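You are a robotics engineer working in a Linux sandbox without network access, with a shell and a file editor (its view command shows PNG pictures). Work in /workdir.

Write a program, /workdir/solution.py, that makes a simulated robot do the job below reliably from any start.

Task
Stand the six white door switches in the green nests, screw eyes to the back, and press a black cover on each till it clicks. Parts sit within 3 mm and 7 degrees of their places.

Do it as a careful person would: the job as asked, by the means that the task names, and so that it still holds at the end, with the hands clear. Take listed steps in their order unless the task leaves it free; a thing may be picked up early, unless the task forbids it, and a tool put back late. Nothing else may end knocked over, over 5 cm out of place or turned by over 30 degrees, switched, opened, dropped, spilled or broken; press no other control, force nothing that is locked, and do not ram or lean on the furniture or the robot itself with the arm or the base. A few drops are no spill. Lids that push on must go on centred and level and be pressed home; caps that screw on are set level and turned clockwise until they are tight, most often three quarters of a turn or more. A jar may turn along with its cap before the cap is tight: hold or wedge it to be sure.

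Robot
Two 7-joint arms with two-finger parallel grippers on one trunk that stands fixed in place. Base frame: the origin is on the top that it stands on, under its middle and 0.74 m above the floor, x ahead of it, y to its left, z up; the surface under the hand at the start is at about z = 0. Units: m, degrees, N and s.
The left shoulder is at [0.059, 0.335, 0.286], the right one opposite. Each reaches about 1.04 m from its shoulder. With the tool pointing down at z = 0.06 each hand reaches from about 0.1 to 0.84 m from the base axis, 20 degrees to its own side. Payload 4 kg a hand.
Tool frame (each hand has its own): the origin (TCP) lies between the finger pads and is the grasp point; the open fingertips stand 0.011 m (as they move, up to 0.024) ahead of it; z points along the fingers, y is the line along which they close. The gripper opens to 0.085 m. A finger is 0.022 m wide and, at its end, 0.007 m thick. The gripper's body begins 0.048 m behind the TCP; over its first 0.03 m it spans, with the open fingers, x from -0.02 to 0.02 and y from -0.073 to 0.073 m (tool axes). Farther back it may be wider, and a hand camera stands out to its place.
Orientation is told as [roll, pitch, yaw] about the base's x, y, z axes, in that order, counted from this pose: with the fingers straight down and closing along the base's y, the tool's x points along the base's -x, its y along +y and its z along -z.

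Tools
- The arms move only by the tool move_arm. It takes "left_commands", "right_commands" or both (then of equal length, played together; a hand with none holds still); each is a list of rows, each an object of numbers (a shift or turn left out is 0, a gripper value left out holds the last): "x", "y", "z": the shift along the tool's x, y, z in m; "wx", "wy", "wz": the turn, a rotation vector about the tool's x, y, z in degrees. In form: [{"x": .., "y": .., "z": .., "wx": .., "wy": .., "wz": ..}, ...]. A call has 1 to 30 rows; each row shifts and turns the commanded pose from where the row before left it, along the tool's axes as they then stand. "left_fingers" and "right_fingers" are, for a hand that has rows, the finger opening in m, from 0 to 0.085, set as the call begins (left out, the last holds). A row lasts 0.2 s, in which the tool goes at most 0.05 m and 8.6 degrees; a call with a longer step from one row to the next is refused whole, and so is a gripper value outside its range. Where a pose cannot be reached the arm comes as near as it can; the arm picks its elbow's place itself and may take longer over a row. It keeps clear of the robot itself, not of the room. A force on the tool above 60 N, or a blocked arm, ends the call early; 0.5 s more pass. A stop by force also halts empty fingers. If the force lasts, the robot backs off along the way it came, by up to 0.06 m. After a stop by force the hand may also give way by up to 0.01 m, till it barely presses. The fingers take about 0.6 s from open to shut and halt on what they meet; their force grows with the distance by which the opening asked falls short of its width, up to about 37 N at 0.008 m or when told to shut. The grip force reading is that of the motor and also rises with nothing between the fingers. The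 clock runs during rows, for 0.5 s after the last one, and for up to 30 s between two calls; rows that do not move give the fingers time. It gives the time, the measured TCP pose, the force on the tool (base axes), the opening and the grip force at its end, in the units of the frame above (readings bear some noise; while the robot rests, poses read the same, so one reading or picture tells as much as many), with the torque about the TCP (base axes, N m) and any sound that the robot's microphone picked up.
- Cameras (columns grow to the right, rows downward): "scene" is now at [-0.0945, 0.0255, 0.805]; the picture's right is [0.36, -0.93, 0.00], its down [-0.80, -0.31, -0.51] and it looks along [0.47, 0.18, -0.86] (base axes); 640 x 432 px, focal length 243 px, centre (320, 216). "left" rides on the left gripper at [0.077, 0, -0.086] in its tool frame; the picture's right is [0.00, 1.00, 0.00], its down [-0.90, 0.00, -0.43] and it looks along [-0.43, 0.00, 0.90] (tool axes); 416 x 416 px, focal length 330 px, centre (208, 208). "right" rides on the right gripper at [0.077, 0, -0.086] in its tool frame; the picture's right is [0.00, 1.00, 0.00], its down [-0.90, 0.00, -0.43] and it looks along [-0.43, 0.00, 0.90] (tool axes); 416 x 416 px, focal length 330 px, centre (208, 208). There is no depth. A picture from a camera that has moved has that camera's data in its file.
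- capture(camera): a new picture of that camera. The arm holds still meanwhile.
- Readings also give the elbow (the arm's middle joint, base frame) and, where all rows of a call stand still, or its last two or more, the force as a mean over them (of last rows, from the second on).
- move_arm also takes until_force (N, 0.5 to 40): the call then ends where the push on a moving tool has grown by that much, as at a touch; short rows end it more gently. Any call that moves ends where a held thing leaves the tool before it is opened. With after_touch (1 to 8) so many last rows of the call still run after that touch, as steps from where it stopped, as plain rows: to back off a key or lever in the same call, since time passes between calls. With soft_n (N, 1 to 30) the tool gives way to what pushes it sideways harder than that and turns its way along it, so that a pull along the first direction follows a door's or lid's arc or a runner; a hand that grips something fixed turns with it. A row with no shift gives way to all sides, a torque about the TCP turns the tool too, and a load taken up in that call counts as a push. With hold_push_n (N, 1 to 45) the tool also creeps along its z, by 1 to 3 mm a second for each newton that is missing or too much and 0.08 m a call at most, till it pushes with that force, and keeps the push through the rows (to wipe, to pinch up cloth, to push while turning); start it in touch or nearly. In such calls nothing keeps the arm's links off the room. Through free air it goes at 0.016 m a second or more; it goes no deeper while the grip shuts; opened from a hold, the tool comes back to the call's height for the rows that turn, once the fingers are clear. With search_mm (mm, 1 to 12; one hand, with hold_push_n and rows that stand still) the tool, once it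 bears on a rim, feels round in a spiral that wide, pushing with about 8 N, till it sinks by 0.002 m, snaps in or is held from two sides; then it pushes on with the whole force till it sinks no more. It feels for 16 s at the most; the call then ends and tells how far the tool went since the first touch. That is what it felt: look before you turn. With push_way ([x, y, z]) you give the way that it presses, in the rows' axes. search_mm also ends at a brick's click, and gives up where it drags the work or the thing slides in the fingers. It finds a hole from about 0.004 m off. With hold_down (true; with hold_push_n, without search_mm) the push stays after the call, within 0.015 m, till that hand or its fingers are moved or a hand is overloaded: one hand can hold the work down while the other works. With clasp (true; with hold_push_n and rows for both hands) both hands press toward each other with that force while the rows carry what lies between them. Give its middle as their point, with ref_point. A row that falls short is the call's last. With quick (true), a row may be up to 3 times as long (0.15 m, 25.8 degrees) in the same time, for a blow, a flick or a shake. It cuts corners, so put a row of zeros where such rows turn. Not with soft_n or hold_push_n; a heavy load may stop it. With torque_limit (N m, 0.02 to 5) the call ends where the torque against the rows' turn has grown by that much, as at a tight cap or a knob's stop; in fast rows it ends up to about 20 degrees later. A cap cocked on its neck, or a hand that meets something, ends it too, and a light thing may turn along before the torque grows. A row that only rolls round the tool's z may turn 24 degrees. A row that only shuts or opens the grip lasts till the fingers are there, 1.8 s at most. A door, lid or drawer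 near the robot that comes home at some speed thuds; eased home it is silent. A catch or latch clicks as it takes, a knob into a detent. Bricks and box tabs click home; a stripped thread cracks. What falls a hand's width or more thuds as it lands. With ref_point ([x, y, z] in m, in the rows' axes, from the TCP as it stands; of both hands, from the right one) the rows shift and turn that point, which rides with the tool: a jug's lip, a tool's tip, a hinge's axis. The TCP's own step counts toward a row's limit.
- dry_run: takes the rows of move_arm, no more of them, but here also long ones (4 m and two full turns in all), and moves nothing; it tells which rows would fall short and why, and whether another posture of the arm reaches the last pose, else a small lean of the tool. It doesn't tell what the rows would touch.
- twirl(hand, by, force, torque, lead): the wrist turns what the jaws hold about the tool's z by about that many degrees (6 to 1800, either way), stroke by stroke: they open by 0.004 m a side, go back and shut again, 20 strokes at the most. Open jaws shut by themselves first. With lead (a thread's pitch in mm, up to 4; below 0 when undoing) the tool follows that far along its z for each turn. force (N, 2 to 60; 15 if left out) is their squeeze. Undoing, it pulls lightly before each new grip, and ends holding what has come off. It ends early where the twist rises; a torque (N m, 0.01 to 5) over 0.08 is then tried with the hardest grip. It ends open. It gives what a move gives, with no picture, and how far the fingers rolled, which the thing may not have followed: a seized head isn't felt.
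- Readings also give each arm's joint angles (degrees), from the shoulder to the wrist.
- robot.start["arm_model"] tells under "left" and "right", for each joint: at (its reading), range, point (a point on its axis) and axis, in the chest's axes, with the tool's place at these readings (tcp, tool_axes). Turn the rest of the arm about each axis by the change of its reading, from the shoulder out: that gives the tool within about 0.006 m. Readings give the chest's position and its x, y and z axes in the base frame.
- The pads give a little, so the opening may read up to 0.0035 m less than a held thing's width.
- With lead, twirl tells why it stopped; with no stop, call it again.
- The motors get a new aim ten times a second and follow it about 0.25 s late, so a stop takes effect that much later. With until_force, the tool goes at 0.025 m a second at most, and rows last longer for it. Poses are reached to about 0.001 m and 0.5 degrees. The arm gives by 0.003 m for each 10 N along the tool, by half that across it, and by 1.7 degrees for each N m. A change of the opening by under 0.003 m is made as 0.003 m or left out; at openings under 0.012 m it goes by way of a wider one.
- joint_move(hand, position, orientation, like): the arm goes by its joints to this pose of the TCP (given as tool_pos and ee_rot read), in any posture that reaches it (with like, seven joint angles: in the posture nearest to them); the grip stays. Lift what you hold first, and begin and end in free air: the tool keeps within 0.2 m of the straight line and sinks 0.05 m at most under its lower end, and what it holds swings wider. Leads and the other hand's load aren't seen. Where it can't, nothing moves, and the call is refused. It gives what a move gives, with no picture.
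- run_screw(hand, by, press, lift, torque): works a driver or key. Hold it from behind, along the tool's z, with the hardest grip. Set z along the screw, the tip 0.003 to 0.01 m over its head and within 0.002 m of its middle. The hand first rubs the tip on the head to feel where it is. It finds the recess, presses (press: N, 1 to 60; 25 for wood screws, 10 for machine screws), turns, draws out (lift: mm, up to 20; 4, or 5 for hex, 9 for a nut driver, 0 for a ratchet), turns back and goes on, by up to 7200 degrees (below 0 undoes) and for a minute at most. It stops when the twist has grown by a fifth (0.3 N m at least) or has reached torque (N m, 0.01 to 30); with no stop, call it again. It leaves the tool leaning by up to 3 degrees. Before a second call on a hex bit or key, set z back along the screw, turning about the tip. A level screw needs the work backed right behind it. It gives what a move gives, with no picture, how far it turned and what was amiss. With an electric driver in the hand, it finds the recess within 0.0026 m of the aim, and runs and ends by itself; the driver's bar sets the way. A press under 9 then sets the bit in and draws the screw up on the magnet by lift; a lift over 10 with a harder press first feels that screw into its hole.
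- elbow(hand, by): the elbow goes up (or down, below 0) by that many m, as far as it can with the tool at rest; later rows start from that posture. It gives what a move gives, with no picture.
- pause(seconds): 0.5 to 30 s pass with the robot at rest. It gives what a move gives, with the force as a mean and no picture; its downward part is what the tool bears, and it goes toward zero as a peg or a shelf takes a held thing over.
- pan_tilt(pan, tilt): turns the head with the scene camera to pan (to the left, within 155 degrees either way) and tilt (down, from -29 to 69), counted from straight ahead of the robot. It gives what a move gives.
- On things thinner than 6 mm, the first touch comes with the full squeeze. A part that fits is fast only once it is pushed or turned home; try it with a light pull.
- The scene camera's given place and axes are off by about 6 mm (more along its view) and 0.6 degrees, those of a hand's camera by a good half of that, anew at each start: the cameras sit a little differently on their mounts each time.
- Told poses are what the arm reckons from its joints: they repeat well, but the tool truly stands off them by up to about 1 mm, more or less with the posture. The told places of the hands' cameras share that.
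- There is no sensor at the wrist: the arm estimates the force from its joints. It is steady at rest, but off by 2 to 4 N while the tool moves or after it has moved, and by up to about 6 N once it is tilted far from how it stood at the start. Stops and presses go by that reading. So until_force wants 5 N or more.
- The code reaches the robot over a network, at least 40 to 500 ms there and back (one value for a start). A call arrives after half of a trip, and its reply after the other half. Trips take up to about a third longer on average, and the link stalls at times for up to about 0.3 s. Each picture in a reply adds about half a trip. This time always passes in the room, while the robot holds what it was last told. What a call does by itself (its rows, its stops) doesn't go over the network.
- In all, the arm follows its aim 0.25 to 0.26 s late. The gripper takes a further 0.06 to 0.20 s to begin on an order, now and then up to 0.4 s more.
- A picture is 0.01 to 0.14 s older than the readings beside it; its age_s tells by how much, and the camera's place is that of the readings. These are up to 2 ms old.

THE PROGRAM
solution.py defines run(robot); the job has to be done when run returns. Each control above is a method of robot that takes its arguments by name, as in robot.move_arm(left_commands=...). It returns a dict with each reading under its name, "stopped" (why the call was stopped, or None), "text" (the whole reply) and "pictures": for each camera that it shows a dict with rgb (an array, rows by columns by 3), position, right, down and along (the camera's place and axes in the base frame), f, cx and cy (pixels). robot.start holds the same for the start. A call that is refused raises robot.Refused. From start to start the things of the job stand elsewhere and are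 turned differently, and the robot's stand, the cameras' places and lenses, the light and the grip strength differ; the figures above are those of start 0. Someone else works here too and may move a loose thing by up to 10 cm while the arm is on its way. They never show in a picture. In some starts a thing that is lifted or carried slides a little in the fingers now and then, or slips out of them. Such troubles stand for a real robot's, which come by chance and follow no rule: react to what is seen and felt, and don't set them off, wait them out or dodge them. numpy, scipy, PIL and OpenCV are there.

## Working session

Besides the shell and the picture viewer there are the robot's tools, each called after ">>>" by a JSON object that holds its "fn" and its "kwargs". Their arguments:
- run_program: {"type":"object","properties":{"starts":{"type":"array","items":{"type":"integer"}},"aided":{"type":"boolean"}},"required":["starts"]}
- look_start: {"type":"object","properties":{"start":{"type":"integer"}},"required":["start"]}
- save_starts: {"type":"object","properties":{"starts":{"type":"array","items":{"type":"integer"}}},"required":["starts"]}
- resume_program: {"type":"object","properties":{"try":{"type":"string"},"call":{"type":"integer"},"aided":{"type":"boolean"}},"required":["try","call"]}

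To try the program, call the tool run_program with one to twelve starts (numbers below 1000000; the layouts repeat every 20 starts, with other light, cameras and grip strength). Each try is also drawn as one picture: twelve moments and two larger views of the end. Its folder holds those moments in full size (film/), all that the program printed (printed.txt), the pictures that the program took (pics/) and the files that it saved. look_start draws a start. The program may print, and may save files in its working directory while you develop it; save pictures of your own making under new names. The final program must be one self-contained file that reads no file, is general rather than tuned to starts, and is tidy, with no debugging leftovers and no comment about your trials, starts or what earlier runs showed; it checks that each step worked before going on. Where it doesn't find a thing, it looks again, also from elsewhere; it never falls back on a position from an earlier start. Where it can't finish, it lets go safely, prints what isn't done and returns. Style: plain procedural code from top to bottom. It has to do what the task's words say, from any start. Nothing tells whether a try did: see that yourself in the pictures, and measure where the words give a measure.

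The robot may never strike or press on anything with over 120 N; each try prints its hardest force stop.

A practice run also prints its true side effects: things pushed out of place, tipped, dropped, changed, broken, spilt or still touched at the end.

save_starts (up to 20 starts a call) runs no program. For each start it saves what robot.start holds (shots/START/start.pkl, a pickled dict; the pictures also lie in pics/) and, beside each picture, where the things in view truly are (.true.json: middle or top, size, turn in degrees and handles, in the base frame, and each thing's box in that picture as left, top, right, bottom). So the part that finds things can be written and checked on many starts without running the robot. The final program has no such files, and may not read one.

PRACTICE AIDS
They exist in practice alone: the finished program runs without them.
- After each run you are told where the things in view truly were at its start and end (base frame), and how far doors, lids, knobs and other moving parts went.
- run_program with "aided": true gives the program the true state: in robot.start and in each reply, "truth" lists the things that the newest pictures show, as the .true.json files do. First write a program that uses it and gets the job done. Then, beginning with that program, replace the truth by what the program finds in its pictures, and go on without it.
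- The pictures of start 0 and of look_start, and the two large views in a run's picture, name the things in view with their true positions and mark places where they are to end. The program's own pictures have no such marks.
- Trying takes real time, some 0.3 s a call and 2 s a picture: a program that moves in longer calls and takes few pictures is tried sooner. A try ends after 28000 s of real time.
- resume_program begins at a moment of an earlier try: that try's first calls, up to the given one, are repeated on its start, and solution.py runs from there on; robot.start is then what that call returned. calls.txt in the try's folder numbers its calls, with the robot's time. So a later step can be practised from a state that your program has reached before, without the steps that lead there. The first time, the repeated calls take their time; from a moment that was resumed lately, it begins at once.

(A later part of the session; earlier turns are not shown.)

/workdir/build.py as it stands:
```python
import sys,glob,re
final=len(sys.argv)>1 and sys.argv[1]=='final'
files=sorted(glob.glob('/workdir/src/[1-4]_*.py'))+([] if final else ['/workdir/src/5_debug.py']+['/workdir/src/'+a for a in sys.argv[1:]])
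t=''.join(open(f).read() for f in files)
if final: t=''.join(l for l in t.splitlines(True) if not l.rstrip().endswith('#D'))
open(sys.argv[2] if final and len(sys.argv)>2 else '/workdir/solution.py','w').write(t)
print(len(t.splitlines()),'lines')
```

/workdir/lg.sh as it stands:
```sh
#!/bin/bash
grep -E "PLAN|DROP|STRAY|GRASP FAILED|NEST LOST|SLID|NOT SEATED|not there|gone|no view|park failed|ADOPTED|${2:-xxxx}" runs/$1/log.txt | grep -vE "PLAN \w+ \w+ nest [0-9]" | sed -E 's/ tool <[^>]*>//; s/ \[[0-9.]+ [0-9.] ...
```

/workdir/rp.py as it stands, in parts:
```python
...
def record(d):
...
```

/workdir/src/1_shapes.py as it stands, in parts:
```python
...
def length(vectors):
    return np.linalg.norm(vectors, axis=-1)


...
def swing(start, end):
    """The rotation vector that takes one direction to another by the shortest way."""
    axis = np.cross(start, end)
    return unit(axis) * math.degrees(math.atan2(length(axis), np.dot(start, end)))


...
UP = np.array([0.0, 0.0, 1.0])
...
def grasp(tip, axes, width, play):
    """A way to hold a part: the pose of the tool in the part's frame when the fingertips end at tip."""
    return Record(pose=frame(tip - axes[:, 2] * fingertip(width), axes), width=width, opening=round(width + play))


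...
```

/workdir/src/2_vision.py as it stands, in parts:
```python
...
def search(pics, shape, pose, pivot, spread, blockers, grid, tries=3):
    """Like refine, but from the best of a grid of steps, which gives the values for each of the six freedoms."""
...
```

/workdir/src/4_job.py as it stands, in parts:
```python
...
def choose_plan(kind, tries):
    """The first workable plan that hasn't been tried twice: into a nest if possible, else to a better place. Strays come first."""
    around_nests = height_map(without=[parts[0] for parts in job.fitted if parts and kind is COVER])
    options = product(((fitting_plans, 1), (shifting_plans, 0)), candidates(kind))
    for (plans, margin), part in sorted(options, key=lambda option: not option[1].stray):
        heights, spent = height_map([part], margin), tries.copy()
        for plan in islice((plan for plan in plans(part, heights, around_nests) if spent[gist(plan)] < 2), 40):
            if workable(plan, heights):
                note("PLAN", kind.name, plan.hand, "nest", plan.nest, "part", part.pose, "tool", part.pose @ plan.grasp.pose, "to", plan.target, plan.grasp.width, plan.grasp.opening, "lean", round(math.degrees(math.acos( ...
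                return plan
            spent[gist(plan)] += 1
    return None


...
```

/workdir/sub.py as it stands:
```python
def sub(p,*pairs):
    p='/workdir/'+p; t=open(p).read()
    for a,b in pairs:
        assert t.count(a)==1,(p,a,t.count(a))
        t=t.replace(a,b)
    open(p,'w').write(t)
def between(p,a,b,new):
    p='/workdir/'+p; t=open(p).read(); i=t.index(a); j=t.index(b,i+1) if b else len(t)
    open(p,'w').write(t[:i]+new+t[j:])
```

```bash
cd /workdir && python3 - <<'E'
from sub import *
sub('src/4_job.py',('round(math.degrees(math.acos(-(part.pose @ plan.grasp.pose)[2, 2]))), round(math.degrees(math.acos(-(plan.target @ plan.grasp.pose)[2, 2]))))','round(length(swing(-UP, (part.pose @ plan.grasp.pose)[:3, 2]))), round(length(swing(-UP, (plan.target @ plan.grasp.pose)[:3, 2]))))'))
E
python3 build.py; for s in 40 41 42 43 44 45 46 47 48 49 50 51; do echo "== $s"; ./lg.sh 014_start$s "DELIVERY|LOST|UNFOLD|dry run" 190; done
```

```text
1501 lines
== 40
78   in hand [0.62 (0 0 0 0 -0 0)] [0.79 (0 0 1 -0 2 -0.1)] SLID
== 41
== 42
197   in hand [0.49 (-0 0 -0 -0 0 0.1)] [0.72 (0 -0 -3 -0 -6 0.2)] SLID
212   in hand [0.42 (-0 -0 -0 -0 0 0.1)] [0.65 (0 0 -5 -0 -9 -0.1)] SLID
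217 DELIVERY FAILED
218     dry run left 7 row 3, 4, 5, 6, 7 (row 3: joint 4 at its end (1 is at the shoulder); short by 0.032 m and 4 degrees; no clear posture reaches the last pose from here; it does with the
219     dry run left 8 row 3, 4, 5, 6, 7, 8 (row 3: joint 4 at its end (1 is at the shoulder); short by 0.023 m and 1 degrees; no clear posture reaches the last pose from here; it does with 
220     dry run left 8 row 3, 4, 5, 6, 7, 8 (row 3: joint 4 at its end (1 is at the shoulder); short by 0.024 m and 6 degrees; no clear posture reaches the last pose from here; it does with 
221     dry run left 11 row 2, 3, 4, 5, 6, 7, 8, 9, 10, 11 (row 2: joint 4 at its end (1 is at the shoulder); short by 0.024 m and 7 degrees; no clear posture reaches the last pose from here
222     dry run left 8 row 7, 8 (row 7: joint 4 at its end (1 is at the shoulder); short by 0.014 m and 2 degrees; no clear posture reaches the last pose from here; it does with the tool tur
223     dry run left 9 row 8, 9 (row 8: joint 4 at its end (1 is at the shoulder); short by 0.013 m and 0 degrees; no clear posture reaches the last pose from here; it does with the tool tur
223 LOST True <356 284 99|-179 -15 -0>
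251   STRAY (353 283 20) [0.23 [0.49 26.4] <365 283 43|179 9 -0>]
312   in hand [0.46 (-0 -0 -0 -0 -0 0)] [0.58 (-0 -0 -2 -0 -8 -0.1)] SLID
354 PLAN cover left <86 445 0|0 0 -49> to <194 229 2|0 0 180> 49 64 lean 30 30
406 NO PLAN []
459   STRAY (368 258 20) [0.31 [0 4.5] <368 255 23|145 -1 -14>]
462 PLAN cover right <368 255 23|145 -1 -14> to <193 142 20|145 -1 75> 49 64 lean 1 1
500   STRAY (196 140 20) [0.56 [0.62 -1.6] <189 142 12|120 -0 77>]
501 PLAN cover right <189 142 12|120 -0 77> to <198 235 14|100 0 0> 49 64 lean 0 20
522     dry run right 23 row 21, 22, 23 (row 21: joint 2, 7 at its end (1 is at the shoulder); short by 0.007 m and 13 degrees; another posture of the arm reaches the last pose)
523     dry run right 23 row 21, 22, 23 (row 21: joint 2, 7 at its end (1 is at the shoulder); short by 0.003 m and 10 degrees; another posture of the arm reaches the last pose)
524     dry run right 25 row 23, 24, 25 (row 23: joint 2, 7 at its end (1 is at the shoulder); short by 0.013 m and 4 degrees; another posture of the arm reaches the last pose)
525 PLAN cover right <205 214 15|180 18 13> to <139 226 22|-0 58 135> 22 37 lean 58 46
544     dry run right 19 row 2 (row 2: the arm would meet the other arm; short by 0.027 m and 21 degrees; another posture of the arm reaches the last pose)
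545     dry run right 20 row 2 (row 2: the arm would meet the other arm; short by 0.027 m and 20 degrees; another posture of the arm reaches the last pose)
546     dry run right 27 row 2, 3, 4, 5 (row 2: the arm would meet the other arm; short by 0.011 m and 6 degrees; another posture of the arm reaches the last pose)
547     dry run right 25 row 2, 3, 4, 5 (row 2: the arm would meet the other arm; short by 0.01 m and 6 degrees; another posture of the arm reaches the last pose)
== 43
162   in hand [0 (-0 -0 -0 -0 -0 -0.2)] [0.71 (1 -0 -1 -0 -0 -0.2)] SLID
207   in hand [0.53 (0 0 -0 -0 -0 0)] [0.69 (1 -0 -2 -0 -0 0.1)] SLID
== 44
179 DELIVERY FAILED
179 LOST False <373 358 103|-179 -0 9>
260   in hand [0.59 (0 0 -0 -0 -0 -0)] [0.74 (1 -0 -2 -0 0 -0.1)] SLID
288   in hand [0.61 (-0 -0 -0 -0 -0 -0.1)] [0.74 (0 0 -2 -0 -0 0.1)] SLID
306 PLAN cover left <118 423 0|0 0 103> to <197 230 2|0 0 0> 22 37 lean 30 30
338   in hand [0.61 (0 -0 -0 -0 -0 -0)] [0.72 (1 -0 -1 -0 -0 -0.1)] SLID
== 45
== 46
278     dry run right 24 row 16, 17, 18, 19 (row 16: the arm would meet the robot's body; short by 0.017 m and 16 degrees; another posture of the arm reaches the last pose)
279     dry run right 17 row 11, 12, 13, 14, 15, 16, 17 (row 11: the arm would meet the robot's body; short by 0.003 m and 0 degrees; another posture of the arm reaches the last pose)
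280     dry run right 16 row 12, 13, 14, 15, 16 (row 12: the arm would meet the robot's body; short by 0.024 m and 1 degrees; another posture of the arm reaches the last pose)
281     dry run right 25 row 16, 17, 18, 19 (row 16: the arm would meet the robot's body; short by 0.017 m and 16 degrees; another posture of the arm reaches the last pose)
282 PLAN cover right <154 354 0|0 0 56> to <196 178 2|0 0 -90> 49 64 lean 30 30
== 47
183 GRASP FAILED
283 PLAN cover right <172 173 0|0 0 -109> to <147 80 2|0 0 0> 49 64 lean 0 0
== 48
255 PLAN cover left <149 492 0|0 0 37> to <199 139 2|0 0 0> 22 37 lean 15 15
263 GRASP FAILED
292 PLAN cover left <128 404 0|0 0 14> to <198 230 2|0 0 0> 22 37 lean 30 30
== 49
== 50
20     dry run left 9 row 6, 7, 8, 9 (row 6: joint 1 at its end (1 is at the shoulder); short by 0.02 m and 4 degrees; another posture of the arm reaches the last pose)
21     dry run left 11 row 10, 11 (row 10: joint 1 at its end (1 is at the shoulder); short by 0.02 m and 0 degrees; another posture of the arm reaches the last pose)
22     dry run left 11 row 4, 5, 6, 7, 8, 10, 11 (row 4: joint 1 at its end (1 is at the shoulder); short by 0.009 m and 3 degrees; another posture of the arm reaches the last pose)
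23     dry run left 9 row 5, 6, 7, 8, 9 (row 5: joint 1 at its end (1 is at the shoulder); short by 0.03 m and 6 degrees; another posture of the arm reaches the last pose)
24     dry run left 12 row 9, 10, 11, 12 (row 9: joint 1 at its end (1 is at the shoulder); short by 0.019 m and 5 degrees; another posture of the arm reaches the last pose)
25     dry run left 12 row 3, 4, 6, 8, 10, 12 (row 3: joint 1 at its end (1 is at the shoulder); short by 0.017 m and 0 degrees; another posture of the arm reaches the last pose)
26     dry run left 8 row 3, 4, 5, 6, 7, 8 (row 3: joint 1 at its end (1 is at the shoulder); short by 0.007 m and 1 degrees; another posture of the arm reaches the last pose)
27     dry run left 8 row 4, 5, 6, 7, 8 (row 4: joint 1 at its end (1 is at the shoulder); short by 0.012 m and 2 degrees; another posture of the arm reaches the last pose)
28     dry run left 8 row 3, 4, 5, 6, 7, 8 (row 3: joint 1 at its end (1 is at the shoulder); short by 0.031 m and 1 degrees; another posture of the arm reaches the last pose)
29     dry run left 10 row 4, 5, 6, 7, 8, 9, 10 (row 4: joint 1 at its end (1 is at the shoulder); short by 0.032 m and 3 degrees; another posture of the arm reaches the last pose)
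30     dry run left 10 row 4, 5, 6, 7, 8, 9, 10 (row 4: joint 1 at its end (1 is at the shoulder); short by 0.021 m and 3 degrees; another posture of the arm reaches the last pose)
31     dry run left 10 row 3, 4, 5, 6, 7, 8, 9, 10 (row 3: joint 1 at its end (1 is at the shoulder); short by 0.015 m and 1 degrees; another posture of the arm reaches the last pose)
32     dry run left 8 row 3, 4, 5, 6, 7, 8 (row 3: joint 1 at its end (1 is at the shoulder); short by 0.033 m and 1 degrees; another posture of the arm reaches the last pose)
33     dry run left 8 row 3, 4, 5, 6, 7, 8 (row 3: joint 1 at its end (1 is at the shoulder); short by 0.036 m and 2 degrees; another posture of the arm reaches the last pose)
34     dry run left 8 row 3, 4, 5, 6, 7, 8 (row 3: joint 1 at its end (1 is at the shoulder); short by 0.035 m and 2 degrees; another posture of the arm reaches the last pose)
35     dry run left 12 row 3, 4, 5, 6, 7, 8, 9, 10, 11, 12 (row 3: joint 1 at its end (1 is at the shoulder); short by 0.016 m and 1 degrees; another posture of the arm reaches the last pose
36     dry run left 12 row 3, 4, 5, 6, 7, 8, 9, 10, 11, 12 (row 3: joint 1 at its end (1 is at the shoulder); short by 0.016 m and 1 degrees; another posture of the arm reaches the last pose
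37     dry run left 12 row 3, 4, 5, 6, 7, 8, 9, 10, 11, 12 (row 3: joint 1 at its end (1 is at the shoulder); short by 0.015 m and 1 degrees; another posture of the arm reaches the last pose
38     dry run left 9 row 2, 3, 4, 5, 6, 7, 8, 9 (row 2: joint 1 at its end (1 is at the shoulder); short by 0.003 m and 1 degrees; no clear posture reaches the last pose from here; it does 
39     dry run left 9 row 2, 3, 4, 5, 6, 7, 8, 9 (row 2: joint 1 at its end (1 is at the shoulder); short by 0.011 m and 2 degrees; no clear posture reaches the last pose from here; it does 
40     dry run left 9 row 3, 4, 5, 6, 7, 8, 9 (row 3: joint 1 at its end (1 is at the shoulder); short by 0.029 m and 2 degrees; no clear posture reaches the last pose from here; it does wit
41     dry run left 15 row 3, 4, 5, 6, 7, 8, 9, 10, 11, 12, 13, 14, 15 (row 3: joint 1 at its end (1 is at the shoulder); short by 0.01 m and 1 degrees; no clear posture reaches the last pos
42     dry run left 16 row 3, 4, 5, 6, 7, 8, 9, 10, 11, 12, 13, 14, 15, 16 (row 3: joint 1 at its end (1 is at the shoulder); short by 0.01 m and 1 degrees; another posture of the arm reache
43     dry run left 14 row 3, 4, 5, 6, 7, 8, 9, 10, 11, 12, 13, 14 (row 3: joint 1 at its end (1 is at the shoulder); short by 0.01 m and 1 degrees; another posture of the arm reaches the la
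50     dry run left 16 row 2, 3, 4, 5, 6, 7, 8, 9, 10, 11, 12, 13, 14, 15, 16 (row 2: joint 1 at its end (1 is at the shoulder); short by 0.011 m and 5 degrees; another posture of the arm re
51     dry run left 16 row 2, 3, 4, 5, 6, 7, 8, 9, 10, 11, 12, 13, 14, 15, 16 (row 2: joint 1 at its end (1 is at the shoulder); short by 0.011 m and 5 degrees; another posture of the arm re
52     dry run left 16 row 2, 3, 4, 5, 6, 7, 8, 9, 10, 11, 12, 13, 14, 15, 16 (row 2: joint 1 at its end (1 is at the shoulder); short by 0.011 m and 5 degrees; another posture of the arm re
158     dry run left 26 row 17, 18, 19, 20, 21, 22, 23, 24, 25, 26 (row 17: joint 1 at its end (1 is at the shoulder); short by 0.069 m and 8 degrees; another posture of the arm reaches the 
== 51
```

```bash
cd /workdir && awk '$1>=178 && $1<=226' runs/014_start42/log.txt | grep -vE " see |unknown|dry run" | sed -E 's/^ *([0-9]+) +[0-9]+\/ *[0-9]+/\1/' | cut -c1-210
```

```text
182   grip 22.5 31.8 err (-0.5 0.4 -0.3)
187   in hand [0.67 (-0.4 0 -0.5 -0.1 0 0.2)] [0.7 (0.1 0 -1.1 -0.1 0.7 0.3)] 
187   refit fixture 0.76 <317.7 230.1 0.3|-0.0 -0.1 -0.1>
190     move left 5 {'until_force': 8} <361.0 284.1 60.4|-179.9 -0.0 0.2> err (0.2 0.1 1.4) 0.3 F [1.8 2.1 5.6] w 22.5 None click
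191     move left 4 {} <361.0 284.1 54.4|-179.9 -0.0 0.2> err (0.4 0.1 5.4) 0.3 F [0.4 3.3 18.5] w 22.5 None 
191   press 6 (0.4 0.1 1.4) [0.4 3.3 18.5] click
192     move left 3 {} <361.0 284.1 51.4|-179.9 -0.0 0.2> err (0.6 0.1 7.6) 0.3 F [-0.8 2.9 21.8] w 22.5 None 
192   press 9 (0.6 0.1 0.6) [-0.8 2.9 21.8] click
193     move left 3 {} <361.0 284.1 48.4|-179.9 -0.0 0.2> err (0.9 -0 10.1) 0.5 F [-1.4 3.1 28.2] w 22.5 None 
193   press 12 (0.9 -0 0.1) [-1.4 3.1 28.2] click
194     move left 2 {} <361.0 284.1 45.4|-179.9 -0.0 0.2> err (0.7 -0.2 12.3) 0.7 F [-4.0 3.3 35.5] w 22.5 None 
194   press 15 (0.7 -0.2 -0.7) [-4.0 3.3 35.5] click
195     move left 3 {} <361.0 284.1 57.7|-179.9 -0.0 0.2> err (0.7 -0.1 1.9) 0.3 F [3.2 4.0 7.9] w 22.5 None 
197   in hand [0.49 (-0.8 0 -0.8 -0.1 0 0.1)] [0.72 (0.1 -0 -3.1 -0.1 -6.7 0.2)] SLID
197   refit fixture 0.75 <317.7 230.2 0.4|0.0 -0.0 -0.1>
200   in hand [0.72 (-0 -0 0 -0 -0 -0)] [0.72 (-0.6 -0 0.1 -0 -2.4 -0)] 
200   refit fixture 0.79 <317.6 230.2 0.5|0.0 -0.0 -0.1>
203     move left 5 {'until_force': 8} <359.9 284.0 58.0|-179.8 -6.7 0.1> err (0.1 -0.4 3.2) 0.2 F [2.3 3.0 4.1] w 22.5 stopped in row 5 (left hand): the force on the tool changed by as much as was asked; the c
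204     move left 5 {} <360.0 283.6 55.2|-179.9 -6.6 0.1> err (-0.3 0 4.2) 0.1 F [1.0 3.8 14.0] w 22.5 None 
204   press 6 (-0.2 -0.4 3.4) [1.0 3.8 14.0] click
205     move left 2 {} <360.0 283.6 52.2|-179.9 -6.6 0.1> err (0.6 -0.2 4.6) 0.2 F [1.3 3.8 16.3] w 22.5 None 
205   press 9 (0.7 -0.6 0.8) [1.3 3.8 16.3] click
206     move left 2 {} <360.0 283.6 49.2|-179.9 -6.6 0.1> err (0.8 -0.2 7.3) 0.6 F [0.4 4.4 23.6] w 22.5 None 
206   press 12 (0.9 -0.6 0.5) [0.4 4.4 23.6] click
207     move left 3 {} <360.0 283.6 46.2|-179.9 -6.6 0.1> err (1.4 -0.3 9.9) 0.9 F [-1.2 4.5 31.2] w 22.5 None 
207   press 15 (1.5 -0.7 0.1) [-1.2 4.5 31.2] click
208     move left 2 {} <360.0 283.6 43.2|-179.9 -6.6 0.1> err (2.1 -0.3 11.8) 1.2 F [-0.3 5.1 33.7] w 22.5 None 
208   press 18 (2.2 -0.7 -1) [-0.3 5.1 33.7] click
209     move left 2 {} <360.0 283.6 40.2|-179.9 -6.6 0.1> err (2.6 -0.3 12.9) 1.3 F [-1.4 1.9 36.1] w 22.5 None 
209   press 21 (2.7 -0.7 -2.9) [-1.4 1.9 36.1] click
210     move left 3 {} <360.0 283.6 53.1|-179.9 -6.6 0.1> err (1.8 -0.4 1.1) 0.5 F [4.9 2.1 5.0] w 22.5 None 
212   in hand [0.42 (-0.6 -0.2 -0.6 -0.1 0.1 0.1)] [0.65 (0.9 0 -5.1 -0 -9.2 -0.1)] SLID
212   refit fixture 0.81 <317.5 230.4 0.5|0.1 -0.1 -0.0>
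213     move left 3 {} <354.1 284.2 71.9|-179.8 -15.9 0.1> err (2 -0.6 0.2) 0.6 F [0.3 2.7 -0.1] w 22.5 None 
214     move left 2 {} <354.1 284.2 71.9|-179.8 -15.9 0.1> err (2.1 -0.4 0.3) 0.6 F [0.4 2.8 -0.2] w 22.5 None 
215     move left 2 {} <354.1 284.2 71.9|-179.8 -15.9 0.1> err (2.5 -0.1 1.3) 0.6 F [0.4 4.5 -1.0] w 22.5 None 
216     move left 2 {} <356.6 284.1 99.2|-179.7 -15.4 -0.2> err (-2.9 -0.1 -1.2) 0.5 F [3.7 3.3 -0.4] w 22.5 None 
217 DELIVERY FAILED
223 LOST True <356.3 284.3 99.0|-179.7 -15.4 -0.2>
224     move left 20 {'until_force': 8} <356.5 284.2 0.0|-179.7 -15.4 -0.2> err (2.1 -0.2 60.2) 0.1 F [1.2 1.1 3.6] w 22.5 None 
225     move left 1 {'left_fingers': 0.037} <356.5 284.2 0.0|-179.7 -15.4 -0.2> err (2.1 -0.1 60.2) 0.4 F [0.5 3.6 1.7] w 37.5 None 
226     move left 3 {} <356.5 284.2 45.0|-179.7 -15.4 -0.2> err (2.1 -0.8 60.4) 0.4 F [2.1 3.6 2.2] w 37.5 None 
```

```bash
cd /workdir && cat shw.py; ls runs/014_start42/ | tr '\n' ' ' | cut -c1-1500
```

```text
from rp import *
ims=[]
for a in sys.argv[1:]:
    d,ns=a.split(':'); rec=record('runs/'+d)
    for n in ns.split(','):
        im=(255*(list(rec[int(n)][2]['pictures'].values())[0]['rgb'][...,::-1]/255.)**.8).astype(np.uint8).copy(); cv2.putText(im,d[-3:]+' '+n,(3,15),0,.5,(0,255,255),1); ims.append(im)
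ims+=[0*ims[0]]*(-len(ims)%3)
cv2.imwrite('v/a.png',np.vstack([np.hstack(ims[i:i+3]) for i in range(0,len(ims),3)]))
calls.txt film film.png fit_012.jpg fit_015.jpg fit_018.jpg fit_021.jpg fit_024.jpg fit_027.jpg fit_042.jpg fit_050.jpg fit_056.jpg fit_060.jpg fit_069.jpg fit_076.jpg fit_080.jpg fit_088.jpg fit_094.jpg fit_098.jpg fit_106.jpg fit_112.jpg fit_116.jpg fit_124.jpg fit_130.jpg fit_134.jpg fit_142.jpg fit_148.jpg fit_156.jpg fit_165.jpg fit_174.jpg fit_179.jpg fit_187.jpg fit_197.jpg fit_200.jpg fit_212.jpg fit_230.jpg fit_233.jpg fit_236.jpg fit_239.jpg fit_242.jpg fit_245.jpg fit_248.jpg fit_251.jpg fit_256.jpg fit_264.jpg fit_273.jpg fit_283.jpg fit_291.jpg fit_298.jpg fit_312.jpg fit_315.jpg fit_327.jpg fit_331.jpg fit_340.jpg fit_351.jpg fit_358.jpg fit_371.jpg fit_374.jpg fit_377.jpg fit_380.jpg fit_386.jpg fit_394.jpg fit_406.jpg fit_450.jpg fit_453.jpg fit_456.jpg fit_459.jpg fit_485.jpg fit_491.jpg fit_494.jpg fit_497.jpg fit_500.jpg fit_518.jpg fit_521.jpg fit_530.jpg fit_543.jpg log.txt pics printed.txt record.pkl solution.py 
```

```bash
cd /workdir && python3 - <<'E'
import cv2,numpy as np
ims=[cv2.imread(f'runs/014_start42/fit_{n}.jpg')[180:760,130:700] for n in (187,197,200,212,230,233)]
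cv2.imwrite('v/a.png',np.vstack([np.hstack(ims[:3]),np.hstack(ims[3:])]))
E
cat > t_press.py <<'E'
import glob,re,sys,numpy as np
R=[]
for f in sorted(glob.glob('runs/0*/log.txt')):
    if f<'runs/008': continue
    seq=[];hand=None
    for l in open(f):
        if ' PLAN ' in l: hand=l.split(' PLAN ')[1].split()[1]
        g=re.search(r' press (\d+) \((.*)\) \[(.*)\] ?(.*)',l)
        if g:
            if g[1]=='6':
                seq=[]; R.append((f[5:-8],int(l.split()[0]),hand,seq))
            seq.append((int(g[1]),np.array(g[2].split(),float),np.array(g[3].split(),float),'snap' in g[4]))
print(len(R),'presses; no snap',sum(not r[3][-1][3] for r in R))
for r in R:
    if not r[3][-1][3] or r[3][-1][0]>=15: print(r[:3],' '.join('%d:%.1f/%.0f'%(s[0],s[1][2],s[2][2]) for s in r[3]),r[3][-1][1][:2],r[3][-1][3])
from collections import Counter
for h in ('left','right'):
    print(h,sorted(Counter(r[3][-1][0] for r in R if r[3][-1][3] and r[2]==h).items()))
    F=[r[3][-2][2][2] for r in R if r[3][-1][3] and len(r[3])>1 and r[2]==h]; print(' force before snap pct',np.percentile(F,[5,25,50,75,95,100]).round(1))
    Z=[r[3][-2][1][2] for r in R if r[3][-1][3] and len(r[3])>1 and r[2]==h]; print(' z before snap',np.percentile(Z,[5,25,50,75,95,100]).round(1))
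    Z=[r[3][-1][1][2] for r in R if r[3][-1][3] and r[2]==h]; print(' z after snap',np.percentile(Z,[0,5,25,50,75,95,100]).round(1))
E
python3 t_press.py
```

```text
Traceback (most recent call last):
  File "/workdir/t_press.py", line 7, in <module>
    if ' PLAN ' in l: hand=l.split(' PLAN ')[1].split()[1]
                           ~~~~~~~~~~~~~~~~~~~~~~~~~~~~^^^
IndexError: list index out of range
```

View /workdir/v/a.png

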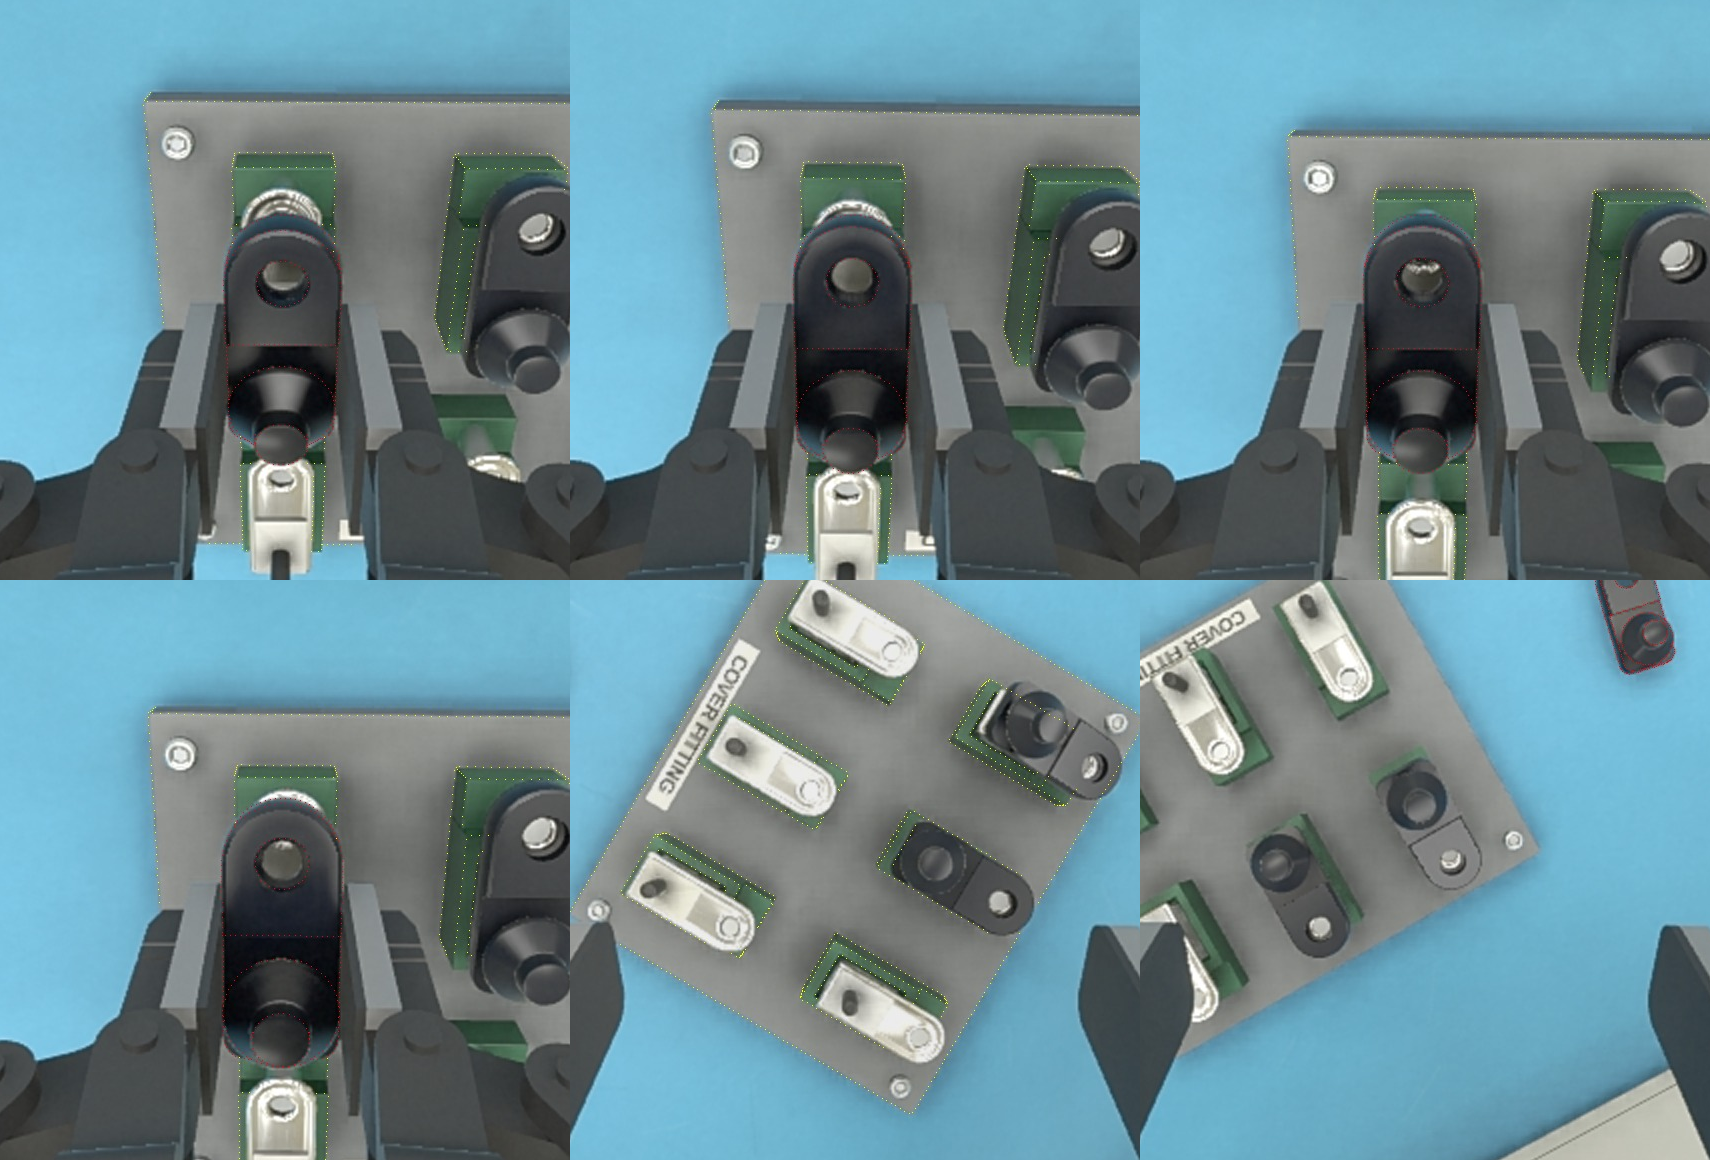

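```bash
cd /workdir && sed -i "s/if ' PLAN ' in l: hand/if re.search(' PLAN (cover|switch)',l): hand/" t_press.py && python3 t_press.py | cut -c1-200
```

```text
144 presses; no snap 10
('009_start16', 239, 'right') 6:1.2/11 9:1.1/16 12:0.6/21 15:-0.1/25 [0.4 1.1] True
('009_start17', 319, 'right') 6:1.1/11 9:0.9/16 12:0.5/19 15:-0.1/26 [0.8 0.7] True
('009_start18', 202, 'right') 6:0.9/10 9:0.8/15 12:0.5/20 15:-0.4/25 [-0.   0.6] True
('009_start18', 254, 'right') 6:0.9/10 9:0.4/15 12:-0.1/19 15:-0.5/24 [0.  0.3] True
('009_start18', 277, 'right') 6:1.5/12 9:1.2/17 12:0.4/21 15:-0.0/27 [0.4 0.7] True
('009_start19', 285, 'right') 6:1.5/11 9:1.4/15 12:1.0/19 15:0.4/24 [0.1 0.6] True
('009_start21', 271, 'right') 6:0.9/10 9:0.8/15 12:0.4/19 15:-0.2/24 [0.1 1.1] True
('009_start21', 294, 'right') 6:1.2/10 9:1.0/16 12:0.6/20 15:0.0/24 [0.6 1. ] True
('009_start27', 244, 'right') 6:2.6/8 9:2.4/14 12:2.3/18 15:1.3/22 [0. 1.] True
('009_start28', 223, 'right') 6:0.6/6 9:0.5/10 12:0.3/14 15:0.1/17 18:-0.6/21 [-0.6  0.5] True
('009_start28', 247, 'right') 6:4.7/13 9:4.6/15 12:4.2/19 15:3.9/23 18:2.4/27 21:1.9/29 24:1.8/34 27:1.6/36 [2.8 2.1] False
('009_start28', 264, 'right') 6:4.7/13 9:4.4/15 12:4.1/19 15:4.0/23 18:3.8/27 21:3.7/31 24:3.7/36 [1.8 3.5] False
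('009_start28', 280, 'right') 6:4.8/14 9:4.9/18 12:4.9/23 15:4.7/27 18:4.7/30 21:4.6/34 [0.7 3. ] False
('009_start28', 296, 'right') 6:4.8/8 9:4.5/12 12:4.2/16 15:4.0/20 18:3.8/24 21:3.7/27 24:3.5/31 27:3.4/35 [0.3 3.4] False
('009_start28', 314, 'right') 6:3.6/12 9:3.5/15 12:3.3/19 15:3.3/24 18:3.3/28 21:3.3/33 24:3.0/37 [0.3 1.5] False
('009_start28', 349, 'right') 6:1.1/6 9:1.0/9 12:0.8/14 15:0.5/18 18:-0.0/22 [0.6 1.2] True
('009_start29', 166, 'right') 6:1.5/9 9:1.3/14 12:1.1/19 15:0.2/23 [0.2 0.6] True
('009_start33', 264, 'right') 6:2.0/12 9:1.8/17 12:1.4/20 15:0.7/25 [0.5 0.9] True
('009_start33', 287, 'right') 6:0.6/11 9:0.5/17 12:0.1/20 15:-0.4/25 [0.5 0.7] True
('009_start35', 197, 'right') 6:1.0/9 9:0.8/14 12:0.5/17 15:-0.5/20 [0.9 0.8] True
('009_start35', 220, 'right') 6:1.1/9 9:1.0/14 12:0.9/19 15:0.0/23 [0.3 1. ] True
('009_start35', 266, 'right') 6:1.4/9 9:1.4/14 12:1.1/18 15:0.4/23 [0.2 0.6] True
('009_start35', 333, 'right') 6:0.6/12 9:0.5/15 12:-0.1/20 15:-0.7/24 [0.6 0.7] True
('011_start120', 363, 'right') 6:1.0/10 9:0.8/16 12:0.5/20 15:-0.1/24 [0.4 0.6] True
('011_start123', 549, 'right') 6:0.8/9 9:0.7/14 12:0.0/19 15:-0.6/24 [0.1 0.8] True
('011_start128', 944, 'right') 6:1.6/10 9:1.6/12 12:1.4/16 15:0.3/20 [-0.   0.5] True
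('011_start128', 1035, 'right') 6:0.8/10 9:0.7/14 12:0.6/19 15:-0.3/20 [-0.4  0.9] True
('011_start136', 539, 'right') 6:3.8/16 9:3.5/20 [0.4 1. ] False
('011_start136', 570, 'right') 6:2.2/10 9:2.1/13 12:2.2/19 15:1.0/22 [-0.1  0.8] True
('011_start136', 620, 'right') 6:2.9/8 9:2.7/14 12:2.5/16 15:1.6/20 [0.3 0.5] True
('014_start42', 191, 'left') 6:1.4/18 9:0.6/22 12:0.1/28 15:-0.7/36 [ 0.7 -0.2] False
('014_start42', 204, 'left') 6:3.4/14 9:0.8/16 12:0.5/24 15:0.1/31 18:-1.0/34 21:-2.9/36 [ 2.7 -0.7] False
('014_start42', 295, 'right') 6:16.1/10 [0.5 0.7] False
('014_start42', 302, 'right') 6:2.6/13 9:2.1/14 12:0.4/17 15:-0.8/20 18:-0.9/23 21:-1.0/27 24:-1.2/31 27:-1.3/35 [2.2 1.2] False
('014_start42', 319, 'right') 6:0.3/9 9:0.2/13 12:0.0/17 15:-0.2/21 18:-0.9/23 [0.7 0.6] True
('014_start42', 344, 'right') 6:0.7/9 9:0.6/13 12:0.9/17 15:0.0/20 [0.4 0.8] True
('014_start42', 398, 'right') 6:3.1/14 9:3.0/17 12:2.9/22 15:2.2/27 18:-0.8/26 [0.9 1. ] True
('014_start44', 241, 'right') 6:1.3/8 9:1.2/13 12:1.0/18 15:-0.1/20 [0.7 0.9] True
('014_start44', 267, 'right') 6:2.7/12 9:2.6/16 12:2.4/18 15:1.3/23 [-0.5  0.6] True
('014_start44', 295, 'right') 6:2.3/11 9:2.1/15 12:1.9/18 15:1.4/23 [-0.3  1. ] True
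('014_start46', 247, 'right') 6:0.7/7 9:0.6/11 12:0.4/16 15:-0.4/18 [0.2 0.4] True
('014_start46', 318, 'right') 6:0.8/8 9:0.7/13 12:0.3/18 15:-0.3/24 [0.7 0.7] True
('014_start47', 207, 'right') 6:0.9/10 9:0.8/15 12:0.2/18 15:-0.3/23 [0.7 0.6] True
('014_start48', 219, 'right') 6:0.9/9 9:0.8/13 12:0.9/16 15:0.6/19 18:-0.2/22 [-0.4  1.3] True
('014_start48', 244, 'right') 6:1.1/10 9:1.0/14 12:0.8/18 15:-0.1/21 [0.4 1. ] True
('014_start48', 330, 'right') 6:2.2/4 9:2.0/10 12:1.8/15 15:1.3/20 18:0.7/25 [0.6 1.1] True
left [(6, 1), (9, 23), (12, 21)]
 force before snap pct [12.5 14.6 16.6 18.7 20.3 22.6]
 z before snap [-0.1  0.4  0.8  1.2  2.   2.5]
 z after snap [-1.6 -1.  -0.5 -0.2  0.2  0.9  1.2]
right [(6, 2), (9, 6), (12, 45), (15, 30), (18, 6)]
 force before snap pct [13.7 15.6 17.2 19.  20.4 26.6]
 z before snap [0.  0.6 0.9 1.4 2.4 2.7]
 z after snap [-0.9 -0.7 -0.3 -0.1  0.5  1.4  1.6]
```

```bash
cd /workdir && awk '($1>=140 && $1<=182) || ($1>=227 && $1<=346)' runs/014_start42/log.txt | grep -vE " see |unknown|dry run| move |refit|level" | sed -E 's/^ *([0-9]+) +[0-9]+\/ *[0-9]+/\1/' | cut -c1-200; grep calibrate runs/014_start42/log.txt; grep -E " grip " runs/014_start4[2-4]/log.txt | awk '{print $1,$(NF-5),$(NF-4)}' | tr '\n' ' ' | sed 's/runs.014_//g; s/.log.txt://g'
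```

```text
142   in hand [0.74 (-0.1 -0 -0 -0.4 -0 -0.1)] [0.76 (0.6 -0 -0.1 -0.4 -1.6 -0.1)] 
145   insert (0.1 -0.2 -0.8) [0.4 -0.2 4.8]
148   in nest switch 5 0.75 (0.24 -0.25 -0 -0.05 -1.38 -0.08)
152 PLAN cover left nest 1 part <377.4 464.9 0.0|0.0 0.0 -56.0> tool <375.8 467.4 25.9|180.0 0.0 124.0> to <362.7 229.7 33.6|-0.0 -0.1 -0.0> 22.4 37 lean 0 0
159   grip 22.5 31.6 err (0.2 -0 0)
165   in hand [0.74 (0.4 0 -0 0.1 -0.4 -0)] [0.76 (0.9 0 -0.7 0.1 0 0)] 
169   press 6 (0.2 -0.6 2) [-0.1 3.7 15.3] 
170   press 9 (-0.1 -0.5 0.6) [-0.8 1.4 21.6] snap
174   in nest cover 1 0.75 (-0.2 -0.02 0.95 0.14 0.19 -0.28)
175 PLAN cover left nest 0 part <278.6 483.3 0.0|0.0 0.0 28.0> tool <275.9 481.9 25.9|180.0 0.0 28.0> to <362.9 284.2 33.7|-0.1 -0.1 -0.1> 22.4 37 lean 0 0
182   grip 22.5 31.8 err (-0.5 0.4 -0.3)
251   STRAY (353 283 20) [0.23 [0.49 [0.4 0.55 0.0] [0.5 0.6 0.0] [0.51 0.89 0.0] 26.4] <365.1 283.9 43.4|179.3 9.4 -0.1>]
252 PLAN cover left nest 2 part <329.2 401.5 0.0|0.0 0.0 167.4> tool <332.1 400.9 25.9|180.0 0.0 -12.6> to <362.5 176.2 33.8|-0.0 -0.2 -0.1> 22.4 37 lean 0 0
259   grip 22.5 32.1 err (-0.1 -0.2 0.1)
264   in hand [0.7 (-0.1 -0 -0.5 0.1 -0.4 -0)] [0.77 (1 0.1 -2.3 -0 0.4 -0.1)] 
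268   press 6 (-0.3 -0.9 1.4) [0.4 3.2 15.1] click
269   press 9 (0.2 -0.6 -0.1) [0.1 0.9 21.1] clicksnap
273   in nest cover 2 0.77 (-1.02 -0.31 1.3 -0.07 0.06 -0.3)
278 PLAN cover right nest 0 part <197.4 347.0 0.0|0.0 0.0 36.9> tool <195.0 345.2 25.9|180.0 0.0 36.9> to <362.9 284.3 33.4|0.1 -0.1 -0.1> 22.4 37 lean 0 0
286   grip 22.5 31.3 err (-0.1 0.5 0.1)
291   in hand [0.59 (-0.5 -0 -0.5 -0 -0 -0.3)] [0.61 (0.7 0 -1.8 -0.1 1.1 0.2)] 
295   press 6 (0.5 0.7 16.1) [-0.7 -3.8 9.7] 
298   in hand [0.55 (-0.2 -0 -0.4 -0.1 -0.1 -0.2)] [0.59 (0.3 -0 -1.3 -0.2 0.3 -0)] 
302   press 6 (0.4 0.8 2.6) [0.6 -2.9 12.7] click
303   press 9 (0.8 0.9 2.1) [0.3 -3.8 14.3] click
304   press 12 (0.7 1.1 0.4) [0.6 -3.6 16.9] click
305   press 15 (1 1.1 -0.8) [-0.4 -5.2 20.0] click
306   press 18 (1.2 1.2 -0.9) [-1.0 -6.7 22.9] click
307   press 21 (1.5 1.3 -1) [-2.0 -8.7 26.9] click
308   press 24 (1.8 1.1 -1.2) [-1.9 -10.1 30.8] click
309   press 27 (2.2 1.2 -1.3) [-2.8 -12.0 34.8] click
312   in hand [0.46 (-0.7 -0 -0.5 -0 -0 0)] [0.58 (-0.1 -0 -2.5 -0.1 -8.1 -0.1)] SLID
315   in hand [0.64 (0.2 -0 0 -0.2 -0.1 0.1)] [0.64 (0.2 -0 -0.1 -0.2 -0.8 0)] 
319   press 6 (0.6 0.7 0.3) [-0.9 -1.6 8.8] 
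320   press 9 (0.9 0.8 0.2) [-1.7 -3.1 12.9] 
321   press 12 (1 0.9 0) [-1.6 -4.4 16.7] 
322   press 15 (1.1 1 -0.2) [-2.7 -6.4 20.6] 
323   press 18 (0.7 0.6 -0.9) [-4.2 -8.5 23.1] snap
327   in nest cover 0 0.61 (-0.16 0.43 0.77 0.56 0.68 -0.11)
328 PLAN cover right nest 3 part <168.6 224.1 0.0|0.0 0.0 144.8> tool <171.1 222.3 25.9|180.0 0.0 -35.2> to <289.7 284.1 33.8|0.1 -0.2 -0.0> 22.4 37 lean 0 0
334   grip 22.5 32.0 err (-0.1 -0.8 -0.5)
340   in hand [0.61 (-0.2 0 -0.7 0.1 -0.4 -0.1)] [0.68 (0.5 -0 -1.8 0.1 -0.7 0.1)] 
344   press 6 (0.1 0.6 0.7) [-0.2 -2.9 9.0] 
345   press 9 (0.3 1 0.6) [-0.3 -2.6 12.7] 
346   press 12 (0.3 1.1 0.9) [-0.7 -4.4 16.7] 
 11   15/  2 calibrate left 39.6 (0.31 0.25 -0.63 -0.18 0.16 -0.26) 0.94
 11   17/  2 calibrate left 84.9 (0.52 0.38 -0.63 -0.18 0.07 -0.25) 0.86
 36  134/ 22 calibrate right 40.5 (-0.6 3.59 2.4 -0.02 0.11 0.06) 0.85
 36  135/ 23 calibrate right 85.2 (-0.59 3.58 2.25 -0.09 0.11 0.09) 0.9
start42 17.7 32.0 start42 17.7 31.3 start42 17.7 31.8 start42101 17.7 31.7 start42119 17.7 31.8 start42137 17.7 31.7 start42159 22.5 31.6 start42182 22.5 31.8 start42259 22.5 32.1 start42286 22.5 31.3 start42334 22.5 32.0 start42361 50.1 31.5 start42389 22.5 32.2 start42470 50.4 31.2 start42508 50.1 31.4 start42533 22.8 32.1 start43 17.5 33.7 start43 17.5 33.4 start43 17.5 33.8 start43 17.5 34.2 start43106 17.5 34.1 start43138 17.5 34.0 start43157 22.5 33.5 start43180 22.5 33.5 start43202 22.5 33.8 start43226 22.5 33.9 start43248 22.5 34.1 start43270 22.5 33.8 start44 17.5 35.7 start44 17.5 35.4 start44 17.5 36.0 start44 17.5 35.7 start44115 17.5 35.7 start44133 17.5 35.7 start44154 22.3 35.9 start44176 22.3 36.3 start44200 22.3 35.7 start44229 22.3 36.0 start44255 22.3 35.5 start44282 22.3 35.9 start44313 22.3 35.6 start44333 22.3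 35.5 
```

```bash
cd /workdir && export OMP_NUM_THREADS=1 && python3 - <<'E'
from rp import *
rec=record('runs/011_start136')
n=0
for i,(nm,k,r) in enumerate(rec):
    if nm=='capture' and 'truth' in r and i>530:
        for t in r['truth'][:14]: print(t)
        break
E
cat t_stats.py | head -40
```

```text
{'name': 'white door switch', 'centre': [0.289, 0.134, 0.024], 'size': [0.045, 0.018, 0.028], 'yaw': 0.0, 'tilt': 0, 'foot_top_z': [0.01, 0.038]}
{'name': 'white door switch', 'centre': [0.288, 0.08, 0.024], 'size': [0.045, 0.018, 0.028], 'yaw': 0.0, 'tilt': 0, 'foot_top_z': [0.01, 0.038]}
{'name': 'white door switch', 'centre': [0.362, 0.08, 0.024], 'size': [0.045, 0.018, 0.028], 'yaw': 0.0, 'tilt': 0, 'foot_top_z': [0.01, 0.038]}
{'name': 'white door switch', 'centre': [0.363, 0.026, 0.024], 'size': [0.045, 0.018, 0.028], 'yaw': 0.0, 'tilt': 0, 'foot_top_z': [0.01, 0.038]}
{'name': 'white door switch', 'centre': [0.363, 0.134, 0.024], 'size': [0.045, 0.018, 0.028], 'yaw': 0.0, 'tilt': 0, 'foot_top_z': [0.01, 0.038]}
{'name': 'white door switch', 'centre': [0.288, 0.026, 0.024], 'size': [0.045, 0.018, 0.028], 'yaw': 0.0, 'tilt': 0, 'foot_top_z': [0.01, 0.038]}
{'name': 'black switch cover', 'centre': [0.087, 0.096, 0.008], 'size': [0.05, 0.022, 0.015], 'yaw': -26.0, 'tilt': 0, 'foot_top_z': [0.0, 0.015]}
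{'name': 'black switch cover', 'centre': [0.363, 0.134, 0.062], 'size': [0.05, 0.022, 0.015], 'yaw': 0.0, 'tilt': 1, 'foot_top_z': [0.054, 0.07]}
{'name': 'black switch cover', 'centre': [0.174, 0.129, 0.008], 'size': [0.05, 0.022, 0.015], 'yaw': 89.0, 'tilt': 0, 'foot_top_z': [0.0, 0.015]}
{'name': 'black switch cover', 'centre': [0.188, 0.009, 0.008], 'size': [0.05, 0.022, 0.015], 'yaw': -23.0, 'tilt': 161, 'foot_top_z': [-0.008, 0.025]}
{'name': 'black switch cover', 'centre': [0.359, 0.238, 0.008], 'size': [0.05, 0.022, 0.015], 'yaw': 168.0, 'tilt': 0, 'foot_top_z': [0.0, 0.015]}
{'name': 'black switch cover', 'centre': [0.137, 0.217, 0.008], 'size': [0.05, 0.022, 0.015], 'yaw': -163.0, 'tilt': 0, 'foot_top_z': [0.0, 0.015]}
{'name': 'second cover tip', 'centre': [0.349, 0.134, 0.073], 'handles': [[0.349, 0.134, 0.074]], 'moves': 'slides', 'axis': [-0.01, 0.0, -1.0], 'now': 0.0, 'shut_open': [0.0, 0.004]}
{'name': 'third switch plunger', 'centre': [0.348, 0.08, 0.044], 'handles': [[0.348, 0.08, 0.049]], 'moves': 'slides', 'axis': [0.0, 0.0, -1.0], 'now': 0.0, 'shut_open': [0.0, 0.008]}
import re,glob,sys,numpy as np
from collections import defaultdict
pat=sys.argv[1:] or ['runs/008_*','runs/009_*']
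col=defaultdict(list); seqs=[]; nest=defaultdict(list); ins=[]
for d in sorted(sum((glob.glob(p) for p in pat),[])):
    cur=[]
    for l in open(d+'/log.txt'):
        g=re.search(r'see (\w+) (\S+) \[.*\((.*)\)\]',l)
        if g and float(g[2])>0.5: col[g[1]].append([float(x) for x in g[3].split()])
        g=re.search(r'press (\d+) \((.*)\) \[(.*)\] ?(.*)',l)
        if g:
            if g[1]=='6': cur=[]; seqs.append((d,cur))
            cur.append((*map(float,g[2].split()),float(g[3].split()[2]),'snap' in g[4],'click' in g[4]))
        g=re.search(r'in nest (\w+) \d (\S+) \((.*)\)',l)
        if g: nest[g[1]].append([float(g[2])]+[float(x) for x in g[3].split()])
        g=re.search(r'insert \((.*)\) \[(.*)\]',l)
        if g: ins.append([float(x) for x in (g[1]+' '+g[2]).split()])
np.set_printoptions(precision=2,suppress=True,linewidth=150)
for k,v in col.items(): print(k,len(v),np.percentile(v,[0,1,50,99,100],axis=0).T)
ok=[s for d,s in seqs if s[-1][4]]; bad=[(d,s) for d,s in seqs if not s[-1][4]]
print('snapped',len(ok),'first z',np.percentile([s[0][2] for s in ok],[0,5,50,95,99,100]),'F',np.percentile([s[-1][3] for s in ok],[0,5,50,95,100]),'steps',np.bincount([len(s) for s in ok]),'click',sum(s[-1][5] for s in ok))
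print('high',[[ (x[2],x[3]) for x in s] for s in ok if s[0][2]>2.3])
print('bad',[(d[-7:],s[0][2],s[-1][2]) for d,s in bad])
for k,v in nest.items(): print(k,len(v),'\n',np.percentile(v,[0,5,50,95,100],axis=0))
print('insert',len(ins),'\n',np.percentile(ins,[0,5,50,95,100],axis=0))
```

```bash
cd /workdir && grep -m3 -A12 "PLAN cover" runs/009_start17/log.txt | sed -E 's/^ *([0-9]+) +[0-9]+\/ *[0-9]+/\1/' | grep -v " see " | cut -c1-200 | head -30; grep -c "press 6" runs/0*/log.txt | grep -v ":0" | tr '\n' ' ' | sed 's/runs.//g; s/.log.txt//g'
```

```text
177 PLAN cover left nest 0 part <371.2 415.2 0.0|-0.0 -0.1 48.9> tool <369.2 412.9 25.9|-180.0 0.1 -131.1> to <310.1 183.3 59.4|180.0 0.2 179.9> 22.4 37
182 PLAN cover left nest 0 part <370.5 413.5 0.6|0.2 0.2 -130.7> tool <372.3 415.8 26.5|179.8 -0.2 49.3> to <310.1 183.3 59.4|180.0 0.2 179.9> 22.4 37
188   grip 22.9 28.9 err (-0.2 0.6 0.1)
191     move left 30 {} <360.4 276.4 90.0|-180.0 0.2 -159.7> err (14.1 79.4 -10.5) 111.3 F [-0.7 -0.3 -0.1] w 0.0 stopped in row 15 (left hand): the held thing left the tool; the commanded pose is now
191 LOST False <374.5 355.8 79.5|-179.6 0.1 -48.4>
198 PLAN cover left nest 0 part <370.5 366.6 0.4|-0.1 -0.1 143.2> tool <372.9 364.8 26.3|-179.9 0.1 -36.8> to <310.1 183.3 59.4|180.0 0.2 179.9> 22.4 37
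205   grip 22.4 29.1 err (0.4 -0.3 -0.3)
210   in hand [0.68 (0.1 -0 -0.1 -0 -0.1 -0.1)] [0.7 (0.6 0 -0.9 -0 0 -0.1)] 
210   refit fixture 0.87 <266.8 130.2 0.3|0.0 -0.2 0.1>
213     move left 5 {'until_force': 8} <309.4 184.3 61.0|-180.0 0.1 179.9> err (1.2 0.3 1.6) 0.3 F [-1.4 0.7 5.1] w 22.4 None click
214     move left 5 {} <309.4 184.3 55.0|-180.0 0.1 179.9> err (1 0.3 5.1) 0.3 F [-2.7 -0.8 15.0] w 22.4 None 
214   press 6 (1 0.3 1.1) [-2.7 -0.8 15.0] click
215     move left 3 {} <309.4 184.3 52.0|-180.0 0.1 179.9> err (0.3 0.1 7.2) 0.3 F [-3.0 1.2 21.5] w 22.4 None snap
215   press 9 (0.3 0.1 0.2) [-3.0 1.2 21.5] clicksnap
219   refit fixture 0.86 <266.6 130.3 0.4|0.0 -0.2 0.0>
219   in nest cover 0 0.75 (0.43 0.22 0.14 0.62 -0.06 -0.57)
222     move left 3 {} <351.1 574.3 340.0|180.0 0.0 40.0> err (0.3 -0.5 2.3) 0.1 F [-0.3 1.0 0.8] w 36.7 None 
009_start16:6 009_start17:6 009_start18:6 009_start19:6 009_start21:6 009_start27:6 009_start28:9 009_start29:6 009_start31:6 009_start33:6 009_start34:5 009_start35:6 010_start114:2 011_start120:3 011_start123:4 011_start126:4 011_start128:4 011_start133:6 011_start136:6 014_start42:9 014_start43:6 014_start44:6 014_start45:1 014_start46:6 014_start47:6 014_start48:6 014_start51:1 
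```

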